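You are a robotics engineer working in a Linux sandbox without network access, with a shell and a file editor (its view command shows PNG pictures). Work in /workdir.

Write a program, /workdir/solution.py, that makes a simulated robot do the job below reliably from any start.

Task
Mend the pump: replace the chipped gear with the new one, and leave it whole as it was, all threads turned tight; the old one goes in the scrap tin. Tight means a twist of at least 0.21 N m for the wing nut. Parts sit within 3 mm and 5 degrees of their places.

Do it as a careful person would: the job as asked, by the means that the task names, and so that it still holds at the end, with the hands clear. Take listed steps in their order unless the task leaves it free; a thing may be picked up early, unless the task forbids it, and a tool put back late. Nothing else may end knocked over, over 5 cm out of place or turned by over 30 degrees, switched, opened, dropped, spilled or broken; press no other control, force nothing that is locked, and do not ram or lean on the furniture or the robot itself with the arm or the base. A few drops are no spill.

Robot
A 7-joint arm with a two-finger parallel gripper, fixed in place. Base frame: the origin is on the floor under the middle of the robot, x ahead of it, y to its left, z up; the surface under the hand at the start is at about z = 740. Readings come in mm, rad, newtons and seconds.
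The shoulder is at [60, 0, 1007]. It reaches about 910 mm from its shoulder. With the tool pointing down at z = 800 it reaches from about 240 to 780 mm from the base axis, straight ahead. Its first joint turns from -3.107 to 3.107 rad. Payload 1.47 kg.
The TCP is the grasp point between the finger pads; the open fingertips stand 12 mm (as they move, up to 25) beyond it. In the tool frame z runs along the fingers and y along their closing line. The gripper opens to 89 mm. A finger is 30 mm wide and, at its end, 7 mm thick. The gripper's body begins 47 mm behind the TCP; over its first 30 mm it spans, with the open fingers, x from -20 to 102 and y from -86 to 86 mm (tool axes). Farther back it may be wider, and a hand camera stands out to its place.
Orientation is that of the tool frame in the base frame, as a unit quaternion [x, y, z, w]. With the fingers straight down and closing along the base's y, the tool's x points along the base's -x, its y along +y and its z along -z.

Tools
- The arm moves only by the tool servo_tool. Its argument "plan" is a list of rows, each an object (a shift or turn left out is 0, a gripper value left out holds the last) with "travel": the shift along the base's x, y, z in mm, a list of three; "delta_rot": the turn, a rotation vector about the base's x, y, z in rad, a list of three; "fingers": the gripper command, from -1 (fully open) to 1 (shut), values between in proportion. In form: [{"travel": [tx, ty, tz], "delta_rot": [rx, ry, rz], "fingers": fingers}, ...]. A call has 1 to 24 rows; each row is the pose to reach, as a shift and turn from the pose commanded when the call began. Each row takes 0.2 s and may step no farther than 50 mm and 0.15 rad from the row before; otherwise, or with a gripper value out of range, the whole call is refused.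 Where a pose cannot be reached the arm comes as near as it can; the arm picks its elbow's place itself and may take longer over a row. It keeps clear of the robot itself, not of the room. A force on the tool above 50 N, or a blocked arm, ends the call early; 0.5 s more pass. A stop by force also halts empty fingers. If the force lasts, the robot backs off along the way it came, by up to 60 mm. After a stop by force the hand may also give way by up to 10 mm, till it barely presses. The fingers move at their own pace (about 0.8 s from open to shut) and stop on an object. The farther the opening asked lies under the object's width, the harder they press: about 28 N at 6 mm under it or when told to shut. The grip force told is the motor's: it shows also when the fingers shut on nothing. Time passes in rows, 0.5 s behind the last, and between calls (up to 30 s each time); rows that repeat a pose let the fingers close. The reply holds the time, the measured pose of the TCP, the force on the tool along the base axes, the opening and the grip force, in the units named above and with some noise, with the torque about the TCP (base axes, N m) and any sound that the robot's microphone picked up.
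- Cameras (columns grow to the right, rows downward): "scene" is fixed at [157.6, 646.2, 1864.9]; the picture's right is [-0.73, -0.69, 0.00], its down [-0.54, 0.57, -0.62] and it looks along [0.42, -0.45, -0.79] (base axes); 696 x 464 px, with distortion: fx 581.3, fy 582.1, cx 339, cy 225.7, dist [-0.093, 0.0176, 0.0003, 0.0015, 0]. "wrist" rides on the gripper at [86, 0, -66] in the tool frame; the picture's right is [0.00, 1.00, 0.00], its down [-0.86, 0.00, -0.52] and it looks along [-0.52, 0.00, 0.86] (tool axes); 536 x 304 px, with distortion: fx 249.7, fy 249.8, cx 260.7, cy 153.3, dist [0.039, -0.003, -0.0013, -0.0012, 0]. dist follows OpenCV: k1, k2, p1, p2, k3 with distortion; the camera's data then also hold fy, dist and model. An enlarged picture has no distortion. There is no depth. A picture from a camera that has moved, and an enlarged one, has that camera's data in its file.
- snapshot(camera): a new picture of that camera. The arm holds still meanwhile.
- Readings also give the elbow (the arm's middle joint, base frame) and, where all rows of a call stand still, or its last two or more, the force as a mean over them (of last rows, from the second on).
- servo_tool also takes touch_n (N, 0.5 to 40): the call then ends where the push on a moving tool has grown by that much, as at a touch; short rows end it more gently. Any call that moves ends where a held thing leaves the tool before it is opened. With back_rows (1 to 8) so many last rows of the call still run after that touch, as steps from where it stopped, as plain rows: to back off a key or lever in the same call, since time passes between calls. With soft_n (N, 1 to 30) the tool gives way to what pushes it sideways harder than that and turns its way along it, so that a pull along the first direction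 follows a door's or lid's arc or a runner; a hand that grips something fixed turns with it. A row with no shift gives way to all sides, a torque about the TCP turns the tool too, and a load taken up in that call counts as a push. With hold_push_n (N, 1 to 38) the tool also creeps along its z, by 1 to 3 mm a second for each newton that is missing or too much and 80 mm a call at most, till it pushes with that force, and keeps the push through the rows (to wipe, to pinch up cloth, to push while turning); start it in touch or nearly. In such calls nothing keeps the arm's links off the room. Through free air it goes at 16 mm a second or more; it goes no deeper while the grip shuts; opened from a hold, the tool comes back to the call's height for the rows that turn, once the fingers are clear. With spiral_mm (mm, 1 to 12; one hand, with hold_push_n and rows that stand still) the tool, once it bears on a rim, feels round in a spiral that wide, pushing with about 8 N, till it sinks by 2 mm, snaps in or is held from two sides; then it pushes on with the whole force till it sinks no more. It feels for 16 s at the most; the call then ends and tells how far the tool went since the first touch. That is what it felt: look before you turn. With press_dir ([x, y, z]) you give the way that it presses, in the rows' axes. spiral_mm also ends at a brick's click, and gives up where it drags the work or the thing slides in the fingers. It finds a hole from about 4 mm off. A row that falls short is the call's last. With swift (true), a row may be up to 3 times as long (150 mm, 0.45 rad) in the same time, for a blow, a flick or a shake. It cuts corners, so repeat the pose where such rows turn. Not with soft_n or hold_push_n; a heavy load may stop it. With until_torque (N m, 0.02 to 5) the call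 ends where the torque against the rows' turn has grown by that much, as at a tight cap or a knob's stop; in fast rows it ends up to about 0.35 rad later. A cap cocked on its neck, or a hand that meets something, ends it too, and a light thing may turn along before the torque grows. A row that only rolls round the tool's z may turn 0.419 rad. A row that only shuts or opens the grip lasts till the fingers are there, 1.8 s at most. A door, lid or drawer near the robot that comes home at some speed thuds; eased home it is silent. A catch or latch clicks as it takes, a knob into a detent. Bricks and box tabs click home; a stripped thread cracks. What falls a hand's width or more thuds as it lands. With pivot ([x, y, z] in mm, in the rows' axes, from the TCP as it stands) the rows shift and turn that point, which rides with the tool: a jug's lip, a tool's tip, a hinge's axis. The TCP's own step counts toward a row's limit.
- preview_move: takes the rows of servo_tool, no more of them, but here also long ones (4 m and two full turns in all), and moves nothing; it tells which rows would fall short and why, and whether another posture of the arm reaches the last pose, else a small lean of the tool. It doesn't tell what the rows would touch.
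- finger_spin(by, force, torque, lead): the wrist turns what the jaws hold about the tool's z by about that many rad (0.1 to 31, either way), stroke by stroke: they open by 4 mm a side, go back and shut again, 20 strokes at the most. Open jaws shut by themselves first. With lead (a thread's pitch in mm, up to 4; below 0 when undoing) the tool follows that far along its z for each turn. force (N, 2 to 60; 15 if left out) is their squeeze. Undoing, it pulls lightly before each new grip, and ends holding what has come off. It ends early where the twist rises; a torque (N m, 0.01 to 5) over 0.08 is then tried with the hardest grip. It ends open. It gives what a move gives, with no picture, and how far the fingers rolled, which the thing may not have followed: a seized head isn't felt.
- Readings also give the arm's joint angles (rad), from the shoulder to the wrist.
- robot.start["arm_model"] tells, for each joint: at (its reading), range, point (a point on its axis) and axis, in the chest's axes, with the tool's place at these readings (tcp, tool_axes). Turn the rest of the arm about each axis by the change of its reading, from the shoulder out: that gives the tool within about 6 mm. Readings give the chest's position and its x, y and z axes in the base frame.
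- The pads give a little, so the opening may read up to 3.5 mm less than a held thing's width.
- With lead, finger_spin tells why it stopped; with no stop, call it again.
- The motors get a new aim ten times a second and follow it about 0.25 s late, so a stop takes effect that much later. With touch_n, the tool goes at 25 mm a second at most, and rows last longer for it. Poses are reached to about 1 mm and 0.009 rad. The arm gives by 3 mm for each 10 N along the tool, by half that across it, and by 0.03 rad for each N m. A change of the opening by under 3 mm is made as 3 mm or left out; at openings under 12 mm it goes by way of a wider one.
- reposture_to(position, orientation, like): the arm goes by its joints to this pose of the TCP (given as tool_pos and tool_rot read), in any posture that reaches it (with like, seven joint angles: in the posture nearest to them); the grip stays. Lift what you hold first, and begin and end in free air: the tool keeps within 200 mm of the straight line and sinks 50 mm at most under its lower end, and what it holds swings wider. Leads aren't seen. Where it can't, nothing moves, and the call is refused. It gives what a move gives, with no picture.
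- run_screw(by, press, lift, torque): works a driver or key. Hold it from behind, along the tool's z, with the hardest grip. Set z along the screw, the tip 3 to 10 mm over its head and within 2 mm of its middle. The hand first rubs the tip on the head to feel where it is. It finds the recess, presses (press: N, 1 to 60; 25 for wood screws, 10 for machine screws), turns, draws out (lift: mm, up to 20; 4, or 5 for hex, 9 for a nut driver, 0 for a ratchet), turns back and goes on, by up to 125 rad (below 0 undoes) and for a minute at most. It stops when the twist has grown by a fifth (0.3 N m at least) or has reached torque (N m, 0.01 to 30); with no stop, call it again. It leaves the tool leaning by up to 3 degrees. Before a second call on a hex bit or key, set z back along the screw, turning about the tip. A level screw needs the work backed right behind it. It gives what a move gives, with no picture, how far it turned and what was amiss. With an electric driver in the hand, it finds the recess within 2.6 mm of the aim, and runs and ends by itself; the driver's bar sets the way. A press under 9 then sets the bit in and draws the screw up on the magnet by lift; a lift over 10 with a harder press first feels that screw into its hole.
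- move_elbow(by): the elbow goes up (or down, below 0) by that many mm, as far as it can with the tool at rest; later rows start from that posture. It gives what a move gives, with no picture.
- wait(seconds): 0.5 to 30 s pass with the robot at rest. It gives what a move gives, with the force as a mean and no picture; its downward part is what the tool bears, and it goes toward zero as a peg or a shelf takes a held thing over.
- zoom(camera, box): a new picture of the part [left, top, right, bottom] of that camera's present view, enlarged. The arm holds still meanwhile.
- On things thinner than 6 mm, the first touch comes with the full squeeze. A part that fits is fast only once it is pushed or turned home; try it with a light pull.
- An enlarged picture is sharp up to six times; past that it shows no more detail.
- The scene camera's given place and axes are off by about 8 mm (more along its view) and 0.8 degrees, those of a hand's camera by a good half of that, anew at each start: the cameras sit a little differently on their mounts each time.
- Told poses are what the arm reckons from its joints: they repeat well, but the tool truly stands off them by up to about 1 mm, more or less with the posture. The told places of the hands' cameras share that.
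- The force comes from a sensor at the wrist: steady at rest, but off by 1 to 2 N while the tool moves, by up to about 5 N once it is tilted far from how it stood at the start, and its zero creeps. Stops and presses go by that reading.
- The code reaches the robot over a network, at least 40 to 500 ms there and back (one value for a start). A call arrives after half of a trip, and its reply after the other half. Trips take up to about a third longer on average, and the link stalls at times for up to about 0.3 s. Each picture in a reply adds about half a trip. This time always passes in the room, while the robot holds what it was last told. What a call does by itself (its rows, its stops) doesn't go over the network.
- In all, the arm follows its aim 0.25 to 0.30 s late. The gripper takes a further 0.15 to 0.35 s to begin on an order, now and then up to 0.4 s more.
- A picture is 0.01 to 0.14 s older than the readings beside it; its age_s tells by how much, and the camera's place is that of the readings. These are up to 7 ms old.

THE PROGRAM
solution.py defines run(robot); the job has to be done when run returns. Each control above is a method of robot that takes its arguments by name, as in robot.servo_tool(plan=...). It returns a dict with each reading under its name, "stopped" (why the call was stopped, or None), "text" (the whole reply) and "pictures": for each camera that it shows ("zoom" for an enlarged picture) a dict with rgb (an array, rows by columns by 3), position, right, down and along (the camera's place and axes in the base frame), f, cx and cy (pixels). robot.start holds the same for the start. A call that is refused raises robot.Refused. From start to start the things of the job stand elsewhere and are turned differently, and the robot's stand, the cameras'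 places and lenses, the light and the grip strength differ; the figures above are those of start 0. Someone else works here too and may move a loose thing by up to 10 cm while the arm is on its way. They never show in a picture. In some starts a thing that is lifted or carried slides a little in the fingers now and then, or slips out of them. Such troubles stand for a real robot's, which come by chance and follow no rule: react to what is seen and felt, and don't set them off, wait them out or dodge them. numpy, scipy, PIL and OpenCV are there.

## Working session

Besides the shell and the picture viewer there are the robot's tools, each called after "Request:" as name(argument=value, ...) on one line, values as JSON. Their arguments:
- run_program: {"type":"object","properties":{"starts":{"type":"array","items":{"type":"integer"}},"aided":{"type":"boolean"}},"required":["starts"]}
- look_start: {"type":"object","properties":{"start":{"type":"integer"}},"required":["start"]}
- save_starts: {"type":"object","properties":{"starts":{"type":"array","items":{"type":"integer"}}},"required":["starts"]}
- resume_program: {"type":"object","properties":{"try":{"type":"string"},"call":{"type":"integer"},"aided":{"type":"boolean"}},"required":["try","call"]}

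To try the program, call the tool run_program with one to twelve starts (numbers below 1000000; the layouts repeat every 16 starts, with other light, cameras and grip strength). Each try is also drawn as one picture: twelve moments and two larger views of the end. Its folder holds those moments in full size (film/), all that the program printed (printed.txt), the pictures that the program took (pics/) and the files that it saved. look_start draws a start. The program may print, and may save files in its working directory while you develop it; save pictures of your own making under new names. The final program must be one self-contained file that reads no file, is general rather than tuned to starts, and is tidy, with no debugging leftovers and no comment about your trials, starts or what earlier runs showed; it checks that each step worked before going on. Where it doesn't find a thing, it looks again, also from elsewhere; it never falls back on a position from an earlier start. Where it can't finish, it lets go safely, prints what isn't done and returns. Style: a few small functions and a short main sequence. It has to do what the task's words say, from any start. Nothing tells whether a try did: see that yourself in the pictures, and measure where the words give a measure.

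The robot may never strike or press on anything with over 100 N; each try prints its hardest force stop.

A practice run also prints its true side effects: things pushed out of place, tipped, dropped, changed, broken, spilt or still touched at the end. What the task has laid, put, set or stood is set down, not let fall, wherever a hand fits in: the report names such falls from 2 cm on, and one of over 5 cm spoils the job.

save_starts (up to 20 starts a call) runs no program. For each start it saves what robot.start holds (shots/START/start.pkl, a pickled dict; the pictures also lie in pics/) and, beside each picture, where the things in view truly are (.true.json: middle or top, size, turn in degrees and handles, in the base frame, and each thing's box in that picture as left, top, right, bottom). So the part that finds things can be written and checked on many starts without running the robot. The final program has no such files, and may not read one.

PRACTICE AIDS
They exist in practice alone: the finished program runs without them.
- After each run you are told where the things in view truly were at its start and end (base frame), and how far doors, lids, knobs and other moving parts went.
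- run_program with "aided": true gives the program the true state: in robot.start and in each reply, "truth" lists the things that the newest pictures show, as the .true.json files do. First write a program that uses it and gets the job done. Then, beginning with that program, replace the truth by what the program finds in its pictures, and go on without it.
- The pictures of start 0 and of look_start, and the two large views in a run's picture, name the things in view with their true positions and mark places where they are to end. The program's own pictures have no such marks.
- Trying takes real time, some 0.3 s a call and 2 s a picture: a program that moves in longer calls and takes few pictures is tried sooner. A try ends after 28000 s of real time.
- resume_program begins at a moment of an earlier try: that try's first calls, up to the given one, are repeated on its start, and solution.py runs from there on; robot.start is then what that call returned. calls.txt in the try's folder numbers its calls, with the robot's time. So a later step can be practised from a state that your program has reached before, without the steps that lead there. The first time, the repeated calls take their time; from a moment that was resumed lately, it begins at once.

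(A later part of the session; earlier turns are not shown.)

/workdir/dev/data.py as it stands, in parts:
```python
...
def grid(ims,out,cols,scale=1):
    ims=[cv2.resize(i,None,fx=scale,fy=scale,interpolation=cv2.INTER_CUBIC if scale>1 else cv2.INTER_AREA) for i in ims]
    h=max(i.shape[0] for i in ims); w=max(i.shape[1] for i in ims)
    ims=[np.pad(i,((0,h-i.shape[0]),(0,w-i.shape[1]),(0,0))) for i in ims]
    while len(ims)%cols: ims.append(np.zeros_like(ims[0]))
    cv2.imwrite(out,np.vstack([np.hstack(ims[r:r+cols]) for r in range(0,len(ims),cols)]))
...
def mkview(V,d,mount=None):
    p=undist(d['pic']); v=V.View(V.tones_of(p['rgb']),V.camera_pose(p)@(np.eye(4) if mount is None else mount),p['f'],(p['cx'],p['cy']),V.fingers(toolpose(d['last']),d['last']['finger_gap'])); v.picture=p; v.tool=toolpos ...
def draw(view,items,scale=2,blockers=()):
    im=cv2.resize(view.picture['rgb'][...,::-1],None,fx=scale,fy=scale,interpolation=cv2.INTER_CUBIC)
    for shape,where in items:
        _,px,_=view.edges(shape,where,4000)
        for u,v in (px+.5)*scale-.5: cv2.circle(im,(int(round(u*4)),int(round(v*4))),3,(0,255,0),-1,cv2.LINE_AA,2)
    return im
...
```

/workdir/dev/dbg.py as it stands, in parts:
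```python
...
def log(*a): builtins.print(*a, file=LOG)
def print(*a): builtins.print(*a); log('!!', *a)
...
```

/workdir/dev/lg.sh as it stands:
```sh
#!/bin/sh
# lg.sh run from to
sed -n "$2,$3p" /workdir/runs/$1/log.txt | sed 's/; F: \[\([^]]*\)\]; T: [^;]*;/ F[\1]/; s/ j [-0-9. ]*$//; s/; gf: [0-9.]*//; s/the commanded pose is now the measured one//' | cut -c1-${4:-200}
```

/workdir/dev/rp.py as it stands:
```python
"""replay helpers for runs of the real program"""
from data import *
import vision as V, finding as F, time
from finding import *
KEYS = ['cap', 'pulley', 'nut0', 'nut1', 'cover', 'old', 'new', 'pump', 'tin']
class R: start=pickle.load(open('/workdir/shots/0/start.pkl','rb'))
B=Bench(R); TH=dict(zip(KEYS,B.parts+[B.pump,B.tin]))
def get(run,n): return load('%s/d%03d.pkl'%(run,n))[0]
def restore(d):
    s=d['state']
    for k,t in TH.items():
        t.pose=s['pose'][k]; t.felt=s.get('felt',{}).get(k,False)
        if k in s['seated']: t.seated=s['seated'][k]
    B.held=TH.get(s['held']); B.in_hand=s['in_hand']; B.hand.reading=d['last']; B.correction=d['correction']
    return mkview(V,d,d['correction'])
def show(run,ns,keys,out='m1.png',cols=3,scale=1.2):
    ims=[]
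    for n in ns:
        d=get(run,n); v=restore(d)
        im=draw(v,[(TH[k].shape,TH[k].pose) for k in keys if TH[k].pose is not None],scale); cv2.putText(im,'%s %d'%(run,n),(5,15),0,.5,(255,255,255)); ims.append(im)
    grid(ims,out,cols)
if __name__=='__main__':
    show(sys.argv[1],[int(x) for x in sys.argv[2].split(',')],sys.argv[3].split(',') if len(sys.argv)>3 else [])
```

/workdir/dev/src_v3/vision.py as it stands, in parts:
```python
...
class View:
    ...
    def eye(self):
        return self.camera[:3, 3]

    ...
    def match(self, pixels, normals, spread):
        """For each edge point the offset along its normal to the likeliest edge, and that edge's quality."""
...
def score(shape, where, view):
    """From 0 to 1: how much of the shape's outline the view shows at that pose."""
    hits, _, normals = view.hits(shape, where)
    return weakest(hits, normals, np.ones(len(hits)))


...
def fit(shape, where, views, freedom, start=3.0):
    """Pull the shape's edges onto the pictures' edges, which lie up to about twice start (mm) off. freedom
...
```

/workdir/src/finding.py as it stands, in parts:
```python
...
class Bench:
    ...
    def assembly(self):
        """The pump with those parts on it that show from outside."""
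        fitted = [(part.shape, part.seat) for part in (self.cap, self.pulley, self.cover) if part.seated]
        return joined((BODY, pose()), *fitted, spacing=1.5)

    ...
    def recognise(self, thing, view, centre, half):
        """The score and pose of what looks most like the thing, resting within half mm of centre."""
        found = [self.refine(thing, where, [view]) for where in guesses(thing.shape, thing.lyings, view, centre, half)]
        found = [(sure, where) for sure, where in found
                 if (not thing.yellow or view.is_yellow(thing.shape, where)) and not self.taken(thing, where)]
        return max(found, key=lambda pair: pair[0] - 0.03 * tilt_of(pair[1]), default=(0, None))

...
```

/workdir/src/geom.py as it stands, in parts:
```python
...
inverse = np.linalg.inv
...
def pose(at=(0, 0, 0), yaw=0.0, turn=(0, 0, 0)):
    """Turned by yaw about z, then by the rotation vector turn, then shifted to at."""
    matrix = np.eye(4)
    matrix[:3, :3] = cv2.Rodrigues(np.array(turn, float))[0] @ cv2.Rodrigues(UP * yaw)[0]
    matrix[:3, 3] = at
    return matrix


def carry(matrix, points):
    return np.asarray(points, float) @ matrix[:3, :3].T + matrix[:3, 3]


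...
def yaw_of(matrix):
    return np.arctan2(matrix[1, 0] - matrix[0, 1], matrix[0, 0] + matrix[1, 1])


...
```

Request:
run_program(starts=[87,99,100,101,102,103], aided=true)

```text
start 87: the program ran to its end; ended at 1015 s after 462 calls; force stops 0; side effects: none; picture: runs/024_start87/film.png
truly, at the start (base frame, mm): new gear middle [547.0, 6.0, 761.0], turned 9.0 degrees; pump cover middle [685.0, 230.0, 804.0], turned -90.0 degrees; belt pulley middle [685.0, 248.0, 828.0], turned -90.0 degrees; wing nut middle [685.0, 282.0, 813.0], turned -90.0 degrees; wing nut middle [685.0, 178.0, 813.0], turned -90.0 degrees; yellow shaft cap middle [685.0, 248.0, 851.0], turned -90.0 degrees; tin top [790.0, -20.0, 756.0], turned -90.0 degrees
truly, at the end (base frame, mm): drive gear middle [685.0, 248.0, 809.0], turned -90.0 degrees; new gear middle [547.0, 6.0, 761.0], turned 9.0 degrees; pump cover middle [762.0, 233.0, 778.0], turned -89.0 degrees; belt pulley middle [495.0, 149.0, 754.0], turned -90.0 degrees; wing nut middle [595.0, 89.0, 761.0], turned 90.0 degrees; yellow shaft cap middle [534.0, 268.0, 748.0], turned -56.0 degrees; chipped gear middle [685.0, 212.0, 788.0], turned -72.0 degrees; tin top [790.0, -20.0, 756.0], turned -90.0 degrees; pump body middle [685.0, 230.0, 784.0], turned -90.0 degrees; pump parts board middle [725.0, 230.0, 751.0], turned -90.0 degrees; scrap tin middle [790.0, -20.0, 767.0], turned -90.0 degrees; gear pump leaflet middle [997.0, 232.0, 873.0], turned -89.0 degrees
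Setback: the shaft cap slipped out of the fingers.
Setback: the cover has moved.
Setback: the hand can't get there with the cover.
Setback: the hand can't get there with the cover.
Setback: the hand can't get there with the cover.
Setback: the hand can't get there with the cover.
Setback: the hand can't get there with the cover.
Setback: the hand can't get there with the cover.
FAILED 3

start 99: the program ran to its end; ended at 1284 s after 717 calls; force stops 0; side effects: none; picture: runs/024_start99/film.png
truly, at the start (base frame, mm): new gear middle [493.0, -83.0, 774.0], turned -66.0 degrees; pump cover middle [585.0, 180.0, 804.0], turned -90.0 degrees; belt pulley middle [585.0, 198.0, 828.0], turned -90.0 degrees; wing nut middle [585.0, 232.0, 813.0], turned -90.0 degrees; wing nut middle [585.0, 128.0, 813.0], turned -90.0 degrees; yellow shaft cap middle [585.0, 198.0, 851.0], turned -90.0 degrees; tin top [690.0, -70.0, 756.0], turned -90.0 degrees; pump body middle [585.0, 180.0, 784.0], turned -90.0 degrees; scrap tin middle [690.0, -70.0, 767.0], turned -90.0 degrees
truly, at the end (base frame, mm): drive gear middle [584.0, 198.0, 809.0], turned -90.0 degrees; new gear middle [493.0, -83.0, 774.0], turned -66.0 degrees; pump cover middle [598.0, 182.0, 843.0], turned -77.0 degrees; belt pulley middle [415.0, 221.0, 754.0], turned -93.0 degrees; wing nut middle [493.0, 32.0, 761.0], turned -89.0 degrees; wing nut middle [423.0, 102.0, 749.0], turned 91.0 degrees; yellow shaft cap middle [523.0, 342.0, 760.0], turned -90.0 degrees; chipped gear middle [584.0, 162.0, 788.0], turned -72.0 degrees; tin top [690.0, -70.0, 756.0], turned -90.0 degrees; pump body middle [584.0, 180.0, 784.0], turned -90.0 degrees; pump parts board middle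 [625.0, 180.0, 751.0], turned -90.0 degrees; scrap tin middle [690.0, -70.0, 767.0], turned -90.0 degrees; gear pump leaflet middle [895.0, 180.0, 873.0], turned -90.0 degrees
Setback: something is in the way at the cover.
Setback: the cover isn't to be seen.
Setback: the cover has moved.
Setback: the cover has moved.
Setback: the pump isn't to be seen.
Setback: the cover has moved.
Setback: the cover has moved.
Setback: the cover isn't to be seen.
FAILED 4

start 100: the program ran to its end; ended at 1334 s after 815 calls; force stops 0; side effects: none; picture: runs/024_start100/film.png
truly, at the start (base frame, mm): new gear middle [517.0, -2.0, 774.0], turned -36.0 degrees; pump cover middle [585.0, 280.0, 804.0], turned -90.0 degrees; belt pulley middle [585.0, 298.0, 828.0], turned -90.0 degrees; wing nut middle [585.0, 332.0, 813.0], turned -90.0 degrees; wing nut middle [585.0, 228.0, 813.0], turned -90.0 degrees; yellow shaft cap middle [585.0, 298.0, 851.0], turned -90.0 degrees; tin top [690.0, 30.0, 756.0], turned -90.0 degrees; pump body middle [585.0, 280.0, 784.0], turned -90.0 degrees; scrap tin middle [690.0, 30.0, 767.0], turned -90.0 degrees; pump parts board middle [625.0, 280.0, 751.0], turned -90.0 degrees
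truly, at the end (base frame, mm): drive gear middle [584.0, 298.0, 809.0], turned -90.0 degrees; new gear middle [517.0, -2.0, 774.0], turned -36.0 degrees; pump cover middle [584.0, 280.0, 844.0], turned 89.0 degrees; belt pulley middle [403.0, 290.0, 754.0], turned -90.0 degrees; wing nut middle [432.0, 180.0, 749.0], turned -90.0 degrees; wing nut middle [433.0, 400.0, 749.0], turned 90.0 degrees; yellow shaft cap middle [523.0, 440.0, 760.0], turned -90.0 degrees; chipped gear middle [584.0, 262.0, 788.0], turned -72.0 degrees; tin top [690.0, 30.0, 756.0], turned -90.0 degrees; pump body middle [584.0, 280.0, 784.0], turned -90.0 degrees; pump parts board middle [625.0, 280.0, 751.0], turned -90.0 degrees; scrap tin middle [690.0, 30.0, 767.0], turned -90.0 degrees; gear pump leaflet middle [900.0, 280.0, 873.0], turned -90.0 degrees
Setback: the cover slipped out of the fingers.
Setback: the pump isn't to be seen.
Setback: the pump isn't to be seen.
Setback: the pump isn't to be seen.
Setback: the pump isn't to be seen.
Setback: the pump isn't to be seen.
Setback: the pump isn't to be seen.
Setback: the pump isn't to be seen.
FAILED 4

start 101: the program ran to its end; ended at 1131 s after 496 calls; force stops 0; side effects: none; picture: runs/024_start101/film.png
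truly, at the start (base frame, mm): new gear middle [535.0, -93.0, 774.0], turned -109.0 degrees; pump cover middle [585.0, 180.0, 804.0], turned -90.0 degrees; belt pulley middle [585.0, 198.0, 828.0], turned -90.0 degrees; wing nut middle [585.0, 232.0, 813.0], turned -90.0 degrees; wing nut middle [585.0, 128.0, 813.0], turned -90.0 degrees; yellow shaft cap middle [585.0, 198.0, 851.0], turned -90.0 degrees; tin top [690.0, -70.0, 756.0], turned -90.0 degrees; pump body middle [585.0, 180.0, 784.0], turned -90.0 degrees; pump parts board middle [625.0, 180.0, 751.0], turned -90.0 degrees
truly, at the end (base frame, mm): drive gear middle [585.0, 198.0, 809.0], turned -91.0 degrees; new gear middle [535.0, -93.0, 774.0], turned -109.0 degrees; pump cover middle [585.0, 179.0, 853.0], turned 93.0 degrees; belt pulley middle [414.0, 222.0, 754.0], turned -90.0 degrees; wing nut middle [433.0, 102.0, 749.0], turned -89.0 degrees; wing nut middle [504.0, 21.0, 761.0], turned 91.0 degrees; yellow shaft cap middle [543.0, 352.0, 760.0], turned -90.0 degrees; chipped gear middle [585.0, 162.0, 788.0], turned -72.0 degrees; tin top [690.0, -70.0, 756.0], turned -90.0 degrees; pump body middle [585.0, 180.0, 784.0], turned -90.0 degrees; pump parts board middle [625.0, 180.0, 751.0], turned -90.0 degrees; scrap tin middle [690.0, -70.0, 767.0], turned -90.0 degrees; gear pump leaflet middle [895.0, 180.0, 873.0], turned -90.0 degrees
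Setback: the arm stopped: out of reach.
Setback: the arm stopped: out of reach.

start 102: the program crashed; ended at 759 s after 360 calls; force stops 0; side effects: none; picture: runs/024_start102/film.png
truly, at the start (base frame, mm): new gear middle [584.0, -37.0, 774.0], turned 54.0 degrees; pump cover middle [685.0, 230.0, 804.0], turned -90.0 degrees; belt pulley middle [685.0, 248.0, 828.0], turned -90.0 degrees; wing nut middle [685.0, 282.0, 813.0], turned -90.0 degrees; wing nut middle [685.0, 178.0, 813.0], turned -90.0 degrees; yellow shaft cap middle [685.0, 248.0, 851.0], turned -90.0 degrees; tin top [790.0, -20.0, 756.0], turned -90.0 degrees
truly, at the end (base frame, mm): drive gear middle [684.0, 247.0, 809.0], turned -91.0 degrees; new gear middle [584.0, -37.0, 774.0], turned 54.0 degrees; pump cover middle [751.0, 282.0, 763.0], turned -82.0 degrees; belt pulley middle [504.0, 118.0, 754.0], turned -90.0 degrees; wing nut middle [535.0, 358.0, 749.0], turned 90.0 degrees; wing nut middle [605.0, 88.0, 761.0], turned 91.0 degrees; yellow shaft cap middle [510.0, 236.0, 748.0], turned -98.0 degrees; chipped gear middle [683.0, 212.0, 788.0], turned -73.0 degrees; tin top [790.0, -20.0, 756.0], turned -90.0 degrees; pump body middle [684.0, 230.0, 784.0], turned -91.0 degrees; pump parts board middle [725.0, 230.0, 751.0], turned -90.0 degrees; gear pump leaflet middle [995.0, 230.0, 873.0], turned -90.0 degrees; scrap tin middle [790.0, -20.0, 767.0], turned -90.0 degrees
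Setback: something is in the way at the cover.
Setback: something is in the way at the cover.
Setback: something is in the way at the cover.
Setback: something is in the way at the cover.
Setback: the cover has moved.
Setback: something is in the way at the cover.
Setback: something is in the way at the cover.
Setback: something is in the way at the cover.
Setback: something is in the way at the cover.
Setback: something is in the way at the cover.
Setback: the fingers missed the cover.
FAILED 2
Traceback (most recent call last):
  File "solution.py", line 1380, in run
    try: _run(robot)
         ~~~~^^^^^^^
  File "solution.py", line 1413, in _run
    bench.view_from(bench.pump.middle, 0, 230, 70); bench.look()
    ~~~~~~~~~~~~~~~^^^^^^^^^^^^^^^^^^^^^^^^^^^^^^^
  File "solution.py", line 713, in view_from
    self.travel(drawn_in(eased(state(carry(pose(point, yaw), (-ahead, 0, height)), yaw))), *opening)
    ~~~~~~~~~~~^^^^^^^^^^^^^^^^^^^^^^^^^^^^^^^^^^^^^^^^^^^^^^^^^^^^^^^^^^^^^^^^^^^^^^^^^^^^^^^^^^^^^
  File "solution.py", line 707, in travel
    self.move(*path[1:], goal, *opening)
    ~~~~~~~~~^^^^^^^^^^^^^^^^^^^^^^^^^^^
  File "solution.py", line 694, in move
    raise Setback(f"the arm stopped: {trouble}")
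<run_path>.Setback: the arm stopped: stopped in row 6: the held thing left the tool; the commanded pose is now the measured one

start 103: the program ran to its end; ended at 1048 s after 501 calls; force stops 0; side effects: none; picture: runs/024_start103/film.png
truly, at the start (base frame, mm): new gear middle [547.0, 6.0, 761.0], turned 9.0 degrees; pump cover middle [685.0, 230.0, 804.0], turned -90.0 degrees; belt pulley middle [685.0, 248.0, 828.0], turned -90.0 degrees; wing nut middle [685.0, 282.0, 813.0], turned -90.0 degrees; wing nut middle [685.0, 178.0, 813.0], turned -90.0 degrees; yellow shaft cap middle [685.0, 248.0, 851.0], turned -90.0 degrees; tin top [790.0, -20.0, 756.0], turned -90.0 degrees; pump body middle [685.0, 230.0, 784.0], turned -90.0 degrees
truly, at the end (base frame, mm): drive gear middle [683.0, 247.0, 809.0], turned -90.0 degrees; new gear middle [547.0, 6.0, 761.0], turned 9.0 degrees; pump cover middle [765.0, 257.0, 763.0], turned -81.0 degrees; belt pulley middle [484.0, 118.0, 754.0], turned -90.0 degrees; wing nut middle [594.0, 89.0, 761.0], turned 90.0 degrees; yellow shaft cap middle [508.0, 271.0, 748.0], turned -101.0 degrees; chipped gear middle [682.0, 212.0, 788.0], turned -73.0 degrees; tin top [790.0, -20.0, 756.0], turned -90.0 degrees; pump body middle [682.0, 229.0, 784.0], turned -91.0 degrees; pump parts board middle [725.0, 230.0, 751.0], turned -90.0 degrees; scrap tin middle [790.0, -20.0, 767.0], turned -90.0 degrees; gear pump leaflet middle [997.0, 232.0, 873.0], turned -89.0 degrees
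Setback: the views of the pump disagree.
Setback: something is in the way at the cover.
Setback: something is in the way at the cover.
Setback: something is in the way at the cover.
Setback: something is in the way at the cover.
Setback: something is in the way at the cover.
Setback: something is in the way at the cover.
Setback: something is in the way at the cover.
Setback: something is in the way at the cover.
Setback: something is in the way at the cover.
Setback: something is in the way at the cover.
Setback: something is in the way at the cover.
Setback: something is in the way at the cover.
Setback: something is in the way at the cover.
FAILED 4
```

```bash
cd /workdir; dev/lg.sh 024_start103 1 50 190 | grep -v "RECOG 0.[01]"; for s in 102 103 101; do echo "## $s"; awk '/===== again 0/{p=1} p' runs/024_start$s/log.txt | grep -B1 -E '!!' | grep -v '^--' | sed 's/T: [^;]*;//; s/the commanded pose is now the measured one//' | cut -c1-230 | head -24; done
```

```text
#1 reposture_to  1.6; p: [430.0, 129.5, 1050.1] F[0.0, 0.1, 0.2] gap: 89.0 yaw 0 lean 0
===== calibrate
#2   3.2; p: [530.6, 152.3, 1009.7] F[0.1, -0.2, 0.1] gap: 89.0 yaw -2 lean 0
#3 zoom d001
#4 zoom d002
    RECOG 0.42 pump [651. 236. 750.] [(0.42, 0), (0.4, 0), (0.21, 0), (0.1, 0)] 0.7s pump at [676.6 231.  787.5] yaw 90.0 tilt 0.0 | err [-8.4  1.   3.5] yaw -90.0 tilt 0
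#5 zoom d003
#6 zoom d004
#7 zoom d005
    RECOG 0.41 pump [712. 188. 750.] [(0.41, 0), (0.4, 0), (0.19, 0), (0.11, 0)] 1.0s pump at [676.3 230.7 788.1] yaw 90.1 tilt 0.0 | err [-8.7  0.7  4.1] yaw -90.0 tilt 0
#8 zoom d006
#9 zoom d007
    RECOG 0.37 pump [758. 279. 750.] [(0.37, 0), (0.36, 0), (0.19, 0), (0.11, 0)] 1.1s pump at [676.9 230.8 787.4] yaw 90.1 tilt 0.0 | err [-8.1  0.8  3.4] yaw -90.0 tilt 0
#10 zoom d008
#11 zoom d009
#12   16.3; p: [675.9, 230.5, 914.3] F[0.2, 0.0, 0.2] gap: 89.0 yaw 0 lean 0
#13 zoom d010
    REFINE1 0.46 pump at [674.5 229.8 791.5] yaw 90.0 tilt 0.0 | err [-10.5  -0.2   7.5] yaw -90.0 tilt 0
#14   18.0; p: [661.9, 264.6, 918.7] F[0.0, 0.0, 0.0] gap: 89.0 yaw 3 lean 0
#15 zoom d011
#16   21.6; p: [639.1, 237.7, 918.8] F[0.1, 0.2, 0.1] gap: 89.0 yaw -87 lean 0
#17 zoom d012
#18   25.3; p: [682.8, 265.4, 917.7] F[0.1, 0.0, -0.4] gap: 89.0 yaw -177 lean 0
#19 zoom d013
#20   28.9; p: [640.2, 217.7, 917.9] F[-0.1, 0.1, -0.1] gap: 89.0 yaw -267 lean 0
#21 zoom d014
#22   32.5; p: [677.8, 247.6, 904.6] F[0.0, 0.1, -0.3] gap: 0.0 yaw -267 lean 0
#23  {'touch_n': 2} 36.0; p: [677.9, 247.8, 883.0] F[-0.1, -0.2, 0.6] gap: 0.0; stopped in row 14: touch; online yaw -267 lean 0
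#24   37.0; p: [677.5, 247.7, 921.1] F[0.0, 0.2, -0.2] gap: 0.0 yaw -267 lean 0
!! Setback: the views of the pump disagree.
#25   38.9; p: [677.7, 248.1, 960.4] F[-0.2, 0.0, -0.2] gap: 16.0 yaw -267 lean 0
#26   41.5; p: [429.9, 129.8, 1049.9] F[0.0, -0.1, 0.0] gap: 16.0 yaw -267 lean 0
#27 reposture_to  45.4; p: [430.0, 129.6, 1050.3] F[-0.1, -0.2, -0.1] gap: 16.0 yaw -267 lean 0
#28   50.7; p: [638.6, 214.9, 937.9] F[0.0, -0.1, 0.0] gap: 16.0 yaw -444 lean 0
#29   53.7; p: [674.4, 229.4, 917.9] F[0.0, -0.2, -0.2] gap: 89.0 yaw -52 lean 0
#30 zoom d015
    REFINE1 0.47 pump at [678.3 238.5 792. ] yaw 89.9 tilt 0.0 | err [-6.7  8.5  8. ] yaw -90.0 tilt 0
#31   56.4; p: [665.9, 272.8, 919.1] F[-0.1, 0.0, 0.0] gap: 89.0 yaw 4 lean 0
#32 zoom d016
#33   60.0; p: [643.0, 246.4, 918.7] F[0.0, -0.2, -0.2] gap: 89.0 yaw -86 lean 0
#34 zoom d017
#35   63.7; p: [685.6, 274.0, 918.5] F[-0.1, -0.1, 0.1] gap: 89.0 yaw -176 lean 0
#36 zoom d018
#37   67.3; p: [643.8, 226.3, 918.7] F[-0.3, -0.2, 0.0] gap: 89.0 yaw -266 lean 0
#38 zoom d019
## 102
#225  {'touch_n': 5} 456.0; p: [541.2, 251.8, 781.4]; F: [-0.6, 0.6, 0.2];  gap: 73.5; gf: 0.6; stopped in row 6: touch; online yaw -78 lean 11 j 0.2 0.5 0.3 2.1 -0.5 0.5 -0.9
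!! Setback: something is in the way at the cover.
#235  {'touch_n': 5} 475.5; p: [540.1, 252.8, 781.8]; F: [-0.7, 0.2, 0.8];  gap: 73.5; gf: 0.2; stopped in row 5: touch; online yaw -258 lean 12 j 0.6 0.4 -0.1 2.1 -0.2 0.4 2.1
!! Setback: something is in the way at the cover.
#246  {'touch_n': 5} 499.5; p: [539.7, 259.1, 781.2]; F: [0.1, 0.0, 0.1];  gap: 73.5; gf: 0.0; stopped in row 5: touch; online yaw -81 lean 33 j 0.4 0.6 0.3 1.8 -0.9 1.1 -0.4
!! Setback: something is in the way at the cover.
#256  {'touch_n': 5} 520.3; p: [540.4, 259.2, 780.2]; F: [0.0, -0.2, -0.2];  gap: 73.5; gf: 0.2; stopped in row 6: touch; online yaw -261 lean 33 j 0.8 0.6 -0.2 1.8 -0.6 0.9 2.5
!! Setback: something is in the way at the cover.
    REFINE1 0.23 cover at [757.6 251.8 765.6] yaw 111.7 tilt 0.0 | err [-3.4 -0.2  2.6] yaw -69.0 tilt 177
!! Setback: the cover has moved.
#301  {'touch_n': 5} 610.1; p: [769.8, 220.1, 790.4]; F: [0.3, 0.7, 0.6];  gap: 73.5; gf: 0.0; stopped in row 6: touch; online yaw -247 lean 19 j 0.2 1.1 0.1 0.9 0.2 1.0 1.3
!! Setback: something is in the way at the cover.
#313  {'touch_n': 5} 642.2; p: [769.4, 220.9, 790.5]; F: [0.9, 0.2, 0.7];  gap: 73.2; gf: 0.0; stopped in row 6: touch; online yaw -248 lean 18 j 0.2 1.1 0.1 0.9 0.2 1.0 1.3
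!! Setback: something is in the way at the cover.
#323  {'touch_n': 5} 664.1; p: [770.1, 220.6, 789.2]; F: [0.8, 0.6, 0.7];  gap: 73.5; gf: 0.0; stopped in row 6: touch; online yaw -247 lean 18 j 0.2 1.1 0.1 0.9 0.2 1.0 1.3
!! Setback: something is in the way at the cover.
#335  {'touch_n': 5} 695.2; p: [769.8, 221.0, 788.5]; F: [0.7, 0.4, 0.6];  gap: 73.5; gf: 0.1; stopped in row 6: touch; online yaw -247 lean 18 j 0.2 1.1 0.1 0.9 0.2 1.0 1.3
!! Setback: something is in the way at the cover.
#346  {'touch_n': 5} 723.2; p: [770.2, 221.3, 789.6]; F: [0.5, 0.3, 0.5];  gap: 73.5; gf: 0.0; stopped in row 6: touch; online yaw -247 lean 18 j 0.2 1.1 0.2 0.9 0.2 1.0 1.3
!! Setback: something is in the way at the cover.
    OFF 10.2 [2.4 1.2 9.9]
!! Setback: the fingers missed the cover.
!! FAILED 2
## 103
#310  {'touch_n': 5} 621.4; p: [546.1, 218.8, 774.4]; F: [-0.3, -1.0, 1.1];  gap: 73.6; gf: 0.4; stopped in row 6: touch; online yaw -90 lean 29 j 0.8 0.7 -0.3 1.7 -0.3 1.1 -0.8
!! Setback: something is in the way at the cover.
#320  {'touch_n': 5} 643.8; p: [546.6, 191.0, 772.2]; F: [-0.6, -0.7, 1.9];  gap: 73.6; gf: 0.2; stopped in row 7: touch; online yaw -270 lean 15 j 0.8 0.5 -0.5 2.1 0.8 0.7 1.3
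!! Setback: something is in the way at the cover.
#331  {'touch_n': 5} 669.9; p: [545.4, 192.8, 774.6]; F: [0.0, -1.2, 0.4];  gap: 73.6; gf: 0.5; stopped in row 6: touch; online yaw -91 lean 29 j 0.7 0.6 -0.2 1.8 -0.4 1.1 -0.8
!! Setback: something is in the way at the cover.
#341  {'touch_n': 5} 691.4; p: [546.7, 159.2, 774.6]; F: [-0.3, -0.4, 1.0];  gap: 73.6; gf: 0.2; stopped in row 6: touch; online yaw -270 lean 29 j 0.6 0.5 -0.5 2.1 1.1 0.8 0.9
!! Setback: something is in the way at the cover.
#352  {'touch_n': 5} 718.3; p: [545.8, 244.2, 774.5]; F: [-0.9, -1.2, 1.6];  gap: 73.6; gf: 0.0; stopped in row 6: touch; online yaw -90 lean 29 j 0.7 0.7 -0.1 1.6 -0.4 1.2 -0.8
!! Setback: something is in the way at the cover.
#362  {'touch_n': 5} 741.2; p: [546.1, 220.6, 772.4]; F: [-0.5, -1.1, 0.7];  gap: 73.6; gf: 0.0; stopped in row 6: touch; online yaw -270 lean 15 j 0.7 0.5 -0.3 2.1 0.7 0.6 1.4
!! Setback: something is in the way at the cover.
#434  {'touch_n': 5} 880.2; p: [752.4, 286.4, 812.9]; F: [0.3, -1.3, 2.7];  gap: 73.6; gf: 0.4; stopped in row 3: touch; online yaw -83 lean 10 j 0.4 1.1 0.0 0.8 -0.1 1.0 -1.2
!! Setback: something is in the way at the cover.
#444  {'touch_n': 5} 903.1; p: [760.5, 225.8, 814.1]; F: [-0.8, -1.3, 1.5];  gap: 73.9; gf: 1.3; stopped in row 3: touch; online yaw -264 lean 12 j 0.6 1.0 -0.4 1.1 0.4 0.9 1.6
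!! Setback: something is in the way at the cover.
#455  {'touch_n': 5} 931.9; p: [753.6, 287.0, 813.1]; F: [-0.5, -1.3, 1.0];  gap: 73.9; gf: 0.3; stopped in row 3: touch; online yaw -84 lean 11 j 0.4 1.1 0.1 0.8 -0.1 1.0 -1.2
!! Setback: something is in the way at the cover.
#465  {'touch_n': 5} 954.1; p: [762.0, 225.5, 810.9]; F: [1.8, -1.1, 1.2];  gap: 73.6; gf: 0.0; stopped in row 3: touch; online yaw -264 lean 12 j 0.5 1.0 -0.4 1.1 0.4 0.9 1.6
!! Setback: something is in the way at the cover.
#476  {'touch_n': 5} 981.0; p: [752.8, 286.7, 812.9]; F: [-0.4, -1.6, 1.5];  gap: 73.9; gf: 0.3; stopped in row 3: touch; online yaw -84 lean 11 j 0.4 1.1 0.1 0.8 -0.2 1.0 -1.2
!! Setback: something is in the way at the cover.
#486  {'touch_n': 5} 1004.3; p: [760.9, 225.5, 814.0]; F: [-0.6, -1.7, 2.0];  gap: 73.9; gf: 1.2; stopped in row 3: touch; online yaw -263 lean 12 j 0.5 1.0 -0.3 1.1 0.3 0.9 1.7
!! Setback: something is in the way at the cover.
## 101
#276   621.6; p: [670.8, 136.6, 858.6]; F: [-0.3, 0.3, 0.5];  gap: 73.6; gf: 0.0; out of reach, approached as far as the arm can: row 2 (row 2: the arm is stretched; short by 18.0 mm and 0.0 rad) yaw -55 lean 20 j 0.2 1.2 0.1 0.4 
!! Setback: the arm stopped: out of reach.
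#283   638.4; p: [667.6, 135.2, 860.2]; F: [-0.6, 0.5, 1.0];  gap: 73.6; gf: 0.2; out of reach, approached as far as the arm can: row 2 (row 2: the arm is stretched; short by 22.0 mm and 0.0 rad) yaw -56 lean 21 j 0.2 1.3 0.1 0.3 
!! Setback: the arm stopped: out of reach.
```

```bash
cd /workdir; export PYTHONDONTWRITEBYTECODE=1; cat > dev/t9.py <<'EOF'
from rp import *
import glob
ims=[]
for s in (87,99,100,101,102,103):
    fs=sorted(glob.glob('/workdir/runs/024_start%d/d*.pkl'%s)); n=int(fs[-1][-7:-4])
    d=get('024_start%d'%s,n); v=restore(d)
    im=draw(v,[(TH['cover'].shape,TH['cover'].pose)] if TH['cover'].pose is not None and s==102 else [],1.0); cv2.putText(im,str(s),(5,15),0,.5,(255,255,255)); ims.append(im)
    print(s,[(t['centre'],t['yaw'],t['tilt']) for t in d['truth'] if t['name']=='pump cover'], im.shape)
grid(ims,'m1.png',2)
EOF
cd dev; python t9.py
```

```text
87 [([762.0, 233.0, 778.0], -89.0, 38)] (306, 536, 3)
99 [([598.0, 182.0, 843.0], -77.0, 62)] (306, 536, 3)
100 [([584.0, 280.0, 844.0], 89.0, 3)] (306, 536, 3)
101 [([585.0, 179.0, 853.0], 93.0, 14)] (306, 536, 3)
102 [([760.0, 252.0, 763.0], -69.0, 177)] (306, 536, 3)
103 [([765.0, 257.0, 763.0], -81.0, 177)] (306, 536, 3)
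```

View /workdir/dev/m1.png

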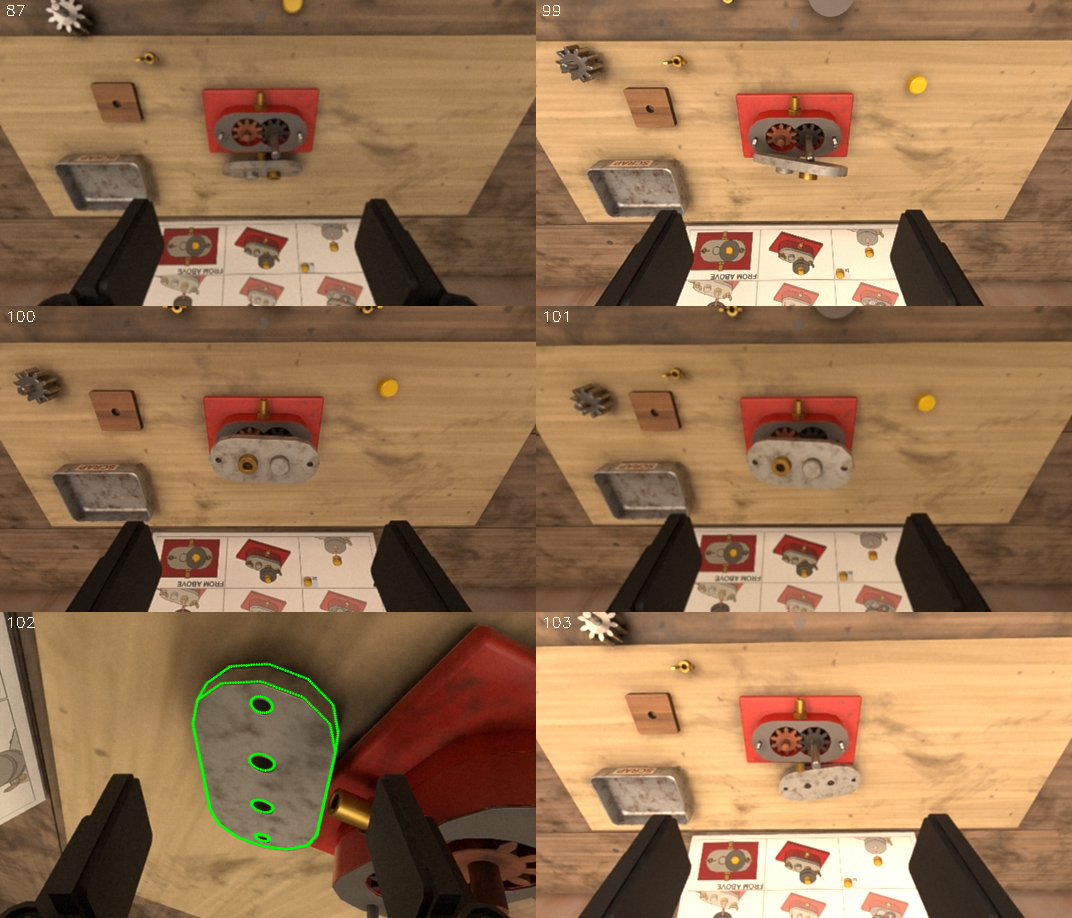

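```bash
cd /workdir; export PYTHONDONTWRITEBYTECODE=1; cat > dev/t21.py <<'EOF'
"""replay the first calibration of runs"""
from rp import *
import glob, re
def views_of(run):
    L=open('/workdir/runs/%s/log.txt'%run).read().split('\n'); ns=[]
    for l in L:
        if 'touch_n' in l: break
        m=re.match(r'#\d+ zoom d(\d+)',l)
        if m: ns.append(int(m.group(1)))
    ds=[get(run,n) for n in ns[-4:]]; restore(ds[0]); return ds,[mkview(V,d,np.eye(4)) for d in ds]
loose=[6,6,6,.02,.02,.02]
def old(shape,where,views): return fit(shape,where,views,[5,5,3,0,0,.05]+loose,12)
def rep(shape,where,cor,views,truth):
    vs=[copy(v) for v in views]
    for v in vs: v.camera=v.camera@cor
    return '%s %s'%((carry(where,(0,0,32))-truth).round(1),np.round([score(shape,where,v) for v in vs],2))
if __name__=='__main__':
  for run in sys.argv[1:]:
    ds,views=views_of(run); shape=B.assembly(); where=TH['pump'].pose
    truth=[t for d in ds for t in d['truth'] if t['name']=='pump body'][0]['centre']
    print(run,(carry(where,(0,0,32))-truth).round(1),'|',rep(shape,*old(shape,where,views),views,truth))
    singles=[fit(shape,where,[v],[10,10,0,0,0,.05],12)[0] for v in views]; print([(carry(s,(0,0,32))-truth).round(1) for s in singles])
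EOF
cd dev; python t21.py 024_start103 024_start102 024_start87; cat t12.py | head -40
```

```text
024_start103 [-10.5  -0.2   7.5] | [-6.9 -0.2  7.3] [0.45 0.06 0.05 0.06]
[array([-10.7,  -0.7,   7.5]), array([-0.3, 10.2,  7.5]), array([-12.4,   0.4,   7.5]), array([ 0.9, -2. ,  7.5])]
024_start102 [ 1.9 -2.2 -0.2] | [-0.3 -0.  -0.6] [0.42 0.51 0.5  0.38]
[array([ 1.6, -2.3, -0.2]), array([-2.4, -2. , -0.2]), array([-2.3,  2.2, -0.2]), array([ 1.7,  1.8, -0.2])]
024_start87 [-2.5 -1.8 -4.3] | [-0.1 -0.1 -4.2] [0.41 0.47 0.49 0.41]
[array([-2. , -1.6, -4.3]), array([-1.7,  1.7, -4.3]), array([ 1.7,  1.4, -4.3]), array([ 1.6, -1.8, -4.3])]
"""collect candidates for loose parts"""
from rp import *
NAMES={'cap':'yellow shaft cap','pulley':'belt pulley','nut0':'wing nut','new':'new gear'}
WAIST={'cap':8,'pulley':20.5,'nut0':9,'new':18}
nut=TH['nut0']; nut.rests+= [NUT.resting(PI,y) for y in np.arange(0,PI,PI/20)]
out=[]
for run in sys.argv[2:]:
    seen={}
    for d in load(run+'/d*.pkl'):
        if not d['truth'] or d['state']['pose']['pump'] is None or not d['state']['felt']['pump'] or d['state']['held']: continue
        v=None
        for k,name in NAMES.items():
            if d['state']['seated'][k]: continue
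            for t in tr(d,name):
                c=np.array(t['centre'],float)
                if c[2]>780 or c[2]<700: continue
                v=v or restore(d); th=TH[k]
                px=v.project(c); r=th.shape.radius*v.scale(c); dist=np.linalg.norm(c-v.eye)
                if (px<r).any() or (px>v.size-r).any() or np.abs(px-v.size/2).max()>0.3*v.size.max() or v.scale(c)<2.2: continue
                key=(k,tuple((c/8).round()),t['tilt']//10,tuple((v.eye/30).round()))
                if key in seen: continue
                seen[key]=1
                if k=='nut0': TH['nut1'].pose=None
                centre=np.r_[c[:2]+np.random.uniform(-10,10,2),748]
                t0=time.process_time()
                found=[B.refine(th,w,[v]) for w in guesses(th.shape,th.rests,v,centre,40)]
                flips=[B.refine(th,w@pose((0,0,2*WAIST[k]),turn=(PI,0,0)),[v]) for s,w in sorted(found,key=lambda p:-p[0])[:2]]
                rows=[]
                for i,(s,w) in enumerate(found+flips):
                    _,pix,nrm=v.edges(th.shape,w,9000); spread=max(0.8,0.3*v.scale(w[:3,3]))
                    if not len(pix): continue
                    o,q=v.match(pix,nrm,spread); h=q*np.exp(-.5*(o/spread)**2)
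                    rows.append(dict(s=s,n=len(pix),mean=h.mean(),tilt=np.degrees(tilt_of(w)),err=th.shape.middle(w)-c,low=th.shape.lowest(w),flip=i>=len(found),w=w))
                out.append(dict(file=d['file'],k=k,tilt=t['tilt'],dist=dist,rows=rows,c=c))
    print(run,len(out),flush=True)
pickle.dump(out,open(sys.argv[1],'wb'))
```

```bash
cd /workdir; export PYTHONDONTWRITEBYTECODE=1; cat > dev/t9.py <<'EOF'
from t21 import *
rng=np.random.default_rng(0)
def new(shape,where,views):
    pump=TH['pump']; pump.shape=shape
    alone=[B.recognise(pump,view,where[:3,3],30)[1][:3,3] for view in views]
    where=pose(np.mean(alone,axis=0),yaw_of(where))
    first=pose(np.mean([(where[:3,3]-at)@view.camera[:3,:3] for at,view in zip(alone,views)],axis=0))
    vs=[copy(v) for v in views]
    for v in vs: v.camera=v.camera@first
    w,c=fit(shape,where,vs,[5,5,3,0,0,.05]+loose,12)
    return w,first@c
for run in ['024_start103','024_start102','024_start99','022_start86','022_start88','022_start89','022_start91','022_start92']:
    ds,views=views_of(run); shape=B.assembly(); where=TH['pump'].pose
    truth=[t for d in ds for t in d['truth'] if t['name']=='pump body'][0]['centre']
    for k in range(3):
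        err=pose(rng.normal(0,5,3),turn=rng.normal(0,.012,3)) if k else np.eye(4)
        vs=[copy(v) for v in views]
        for v in vs: v.camera=v.camera@err
        w0=vs[0].camera@inverse(views[0].camera)@where; w0=pose(w0[:3,3],yaw_of(w0))
        print(run[-8:],(carry(w0,(0,0,32))-truth).round(0),'|',rep(shape,*old(shape,w0,vs),vs,truth),'|',rep(shape,*new(shape,w0,vs),vs,truth),flush=True)
EOF
cd dev; python t9.py
```

```text
start103 [-10.  -0.   8.] | [-6.9 -0.2  7.3] [0.45 0.06 0.05 0.06] | [ 0.2 -0.2  7.2] [0.44 0.48 0.55 0.42]
start103 [-10.  -1.   4.] | [-3.2 -0.   4.1] [0.44 0.06 0.13 0.06] | [0.2 3.9 4.5] [0.07 0.5  0.06 0.08]
start103 [-5.  5. 15.] | [ 0.2 -0.2 14.4] [0.43 0.48 0.55 0.41] | [ 0.2 -0.2 14.1] [0.43 0.48 0.55 0.41]
start102 [ 2. -2. -0.] | [-0.3 -0.  -0.6] [0.42 0.51 0.5  0.38] | [-0.3 -0.  -1.1] [0.42 0.5  0.5  0.38]
start102 [  0. -16.   6.] | [ -1.1 -14.9   5.2] [0.44 0.03 0.04 0.05] | [-0.3 -0.   4.2] [0.42 0.5  0.5  0.38]
start102 [ 2. -2.  2.] | [-0.3 -0.   1.6] [0.42 0.5  0.49 0.37] | [-0.3 -0.   0.9] [0.42 0.5  0.49 0.37]
_start99 [-1. -3.  1.] | [-0.5  0.3  1.3] [0.43 0.5  0.48 0.44] | [-0.5  0.3  1.1] [0.43 0.51 0.48 0.44]
_start99 [0. 0. 6.] | [-0.5  0.3  5.6] [0.43 0.51 0.48 0.44] | [-0.5  0.3  5.1] [0.43 0.51 0.48 0.44]
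_start99 [-3. -7.  1.] | [-0.5  0.3  0.8] [0.43 0.5  0.48 0.44] | [-0.5  0.3  0.6] [0.43 0.5  0.48 0.44]
_start86 [ 4. -1.  5.] | [ 0.  -0.8  4.6] [0.46 0.53 0.47 0.42] | [ 0.1 -0.8  4.5] [0.46 0.53 0.47 0.43]
_start86 [ 1. -8. -1.] | [ 0.  -0.9 -0.3] [0.46 0.52 0.46 0.42] | [ 0.  -0.9 -0.7] [0.46 0.53 0.46 0.42]
_start86 [ 8. 11.  5.] | [7.5 7.1 5.1] [0.46 0.07 0.09 0.04] | [ 0.  -0.8  5.3] [0.46 0.53 0.47 0.43]
_start88 [-1.  0.  1.] | [-0.2  0.2  0.7] [0.44 0.48 0.47 0.43] | [-0.2  0.2  1. ] [0.44 0.49 0.47 0.43]
_start88 [ 7. 11.  4.] | [7.5 8.8 3.8] [0.46 0.05 0.06 0.03] | [-0.2  0.2  3.8] [0.44 0.49 0.47 0.43]
_start88 [  2. -10.  -0.] | [-0.2  0.2 -0.3] [0.44 0.48 0.47 0.43] | [-0.2  0.2 -0.5] [0.44 0.48 0.47 0.43]
_start89 [ 4. -4. -3.] | [ 0.4 -0.3 -3. ] [0.45 0.51 0.41 0.43] | [ 0.4 -0.3 -2.9] [0.45 0.51 0.41 0.43]
_start89 [  5.  -5. -13.] | [  0.4  -0.3 -13. ] [0.46 0.51 0.41 0.43] | [  0.4  -0.3 -12.7] [0.46 0.51 0.41 0.43]
_start89 [17.  4.  1.] | [14.2  5.9  0.2] [0.47 0.05 0.05 0.02] | [ 0.4 -0.3 -0.4] [0.45 0.51 0.4  0.42]
_start91 [-4.  0.  3.] | [-1.5  0.3  3.6] [0.44 0.46 0.51 0.4 ] | [-1.5  0.3  4.1] [0.44 0.46 0.51 0.4 ]
_start91 [ 0.  5. -4.] | [-1.5  0.3 -4.4] [0.44 0.46 0.51 0.4 ] | [-1.5  0.3 -4.5] [0.44 0.46 0.5  0.4 ]
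_start91 [7. 1. 9.] | [-1.5  0.3  8.9] [0.44 0.46 0.51 0.4 ] | [-1.5  0.3  9.4] [0.44 0.46 0.51 0.41]
_start92 [-1. -2.  1.] | [-0.2  0.2  0.8] [0.41 0.45 0.49 0.45] | [-0.2  0.1  0.9] [0.42 0.46 0.49 0.45]
_start92 [ 1. -9. -2.] | [-0.2  0.1 -1.4] [0.41 0.45 0.49 0.45] | [-0.2  0.1 -0.7] [0.41 0.45 0.5  0.45]
_start92 [ 6. -0.  7.] | [-0.2  0.1  7.1] [0.41 0.45 0.49 0.44] | [-0.2  0.1  7.8] [0.42 0.46 0.49 0.45]
```

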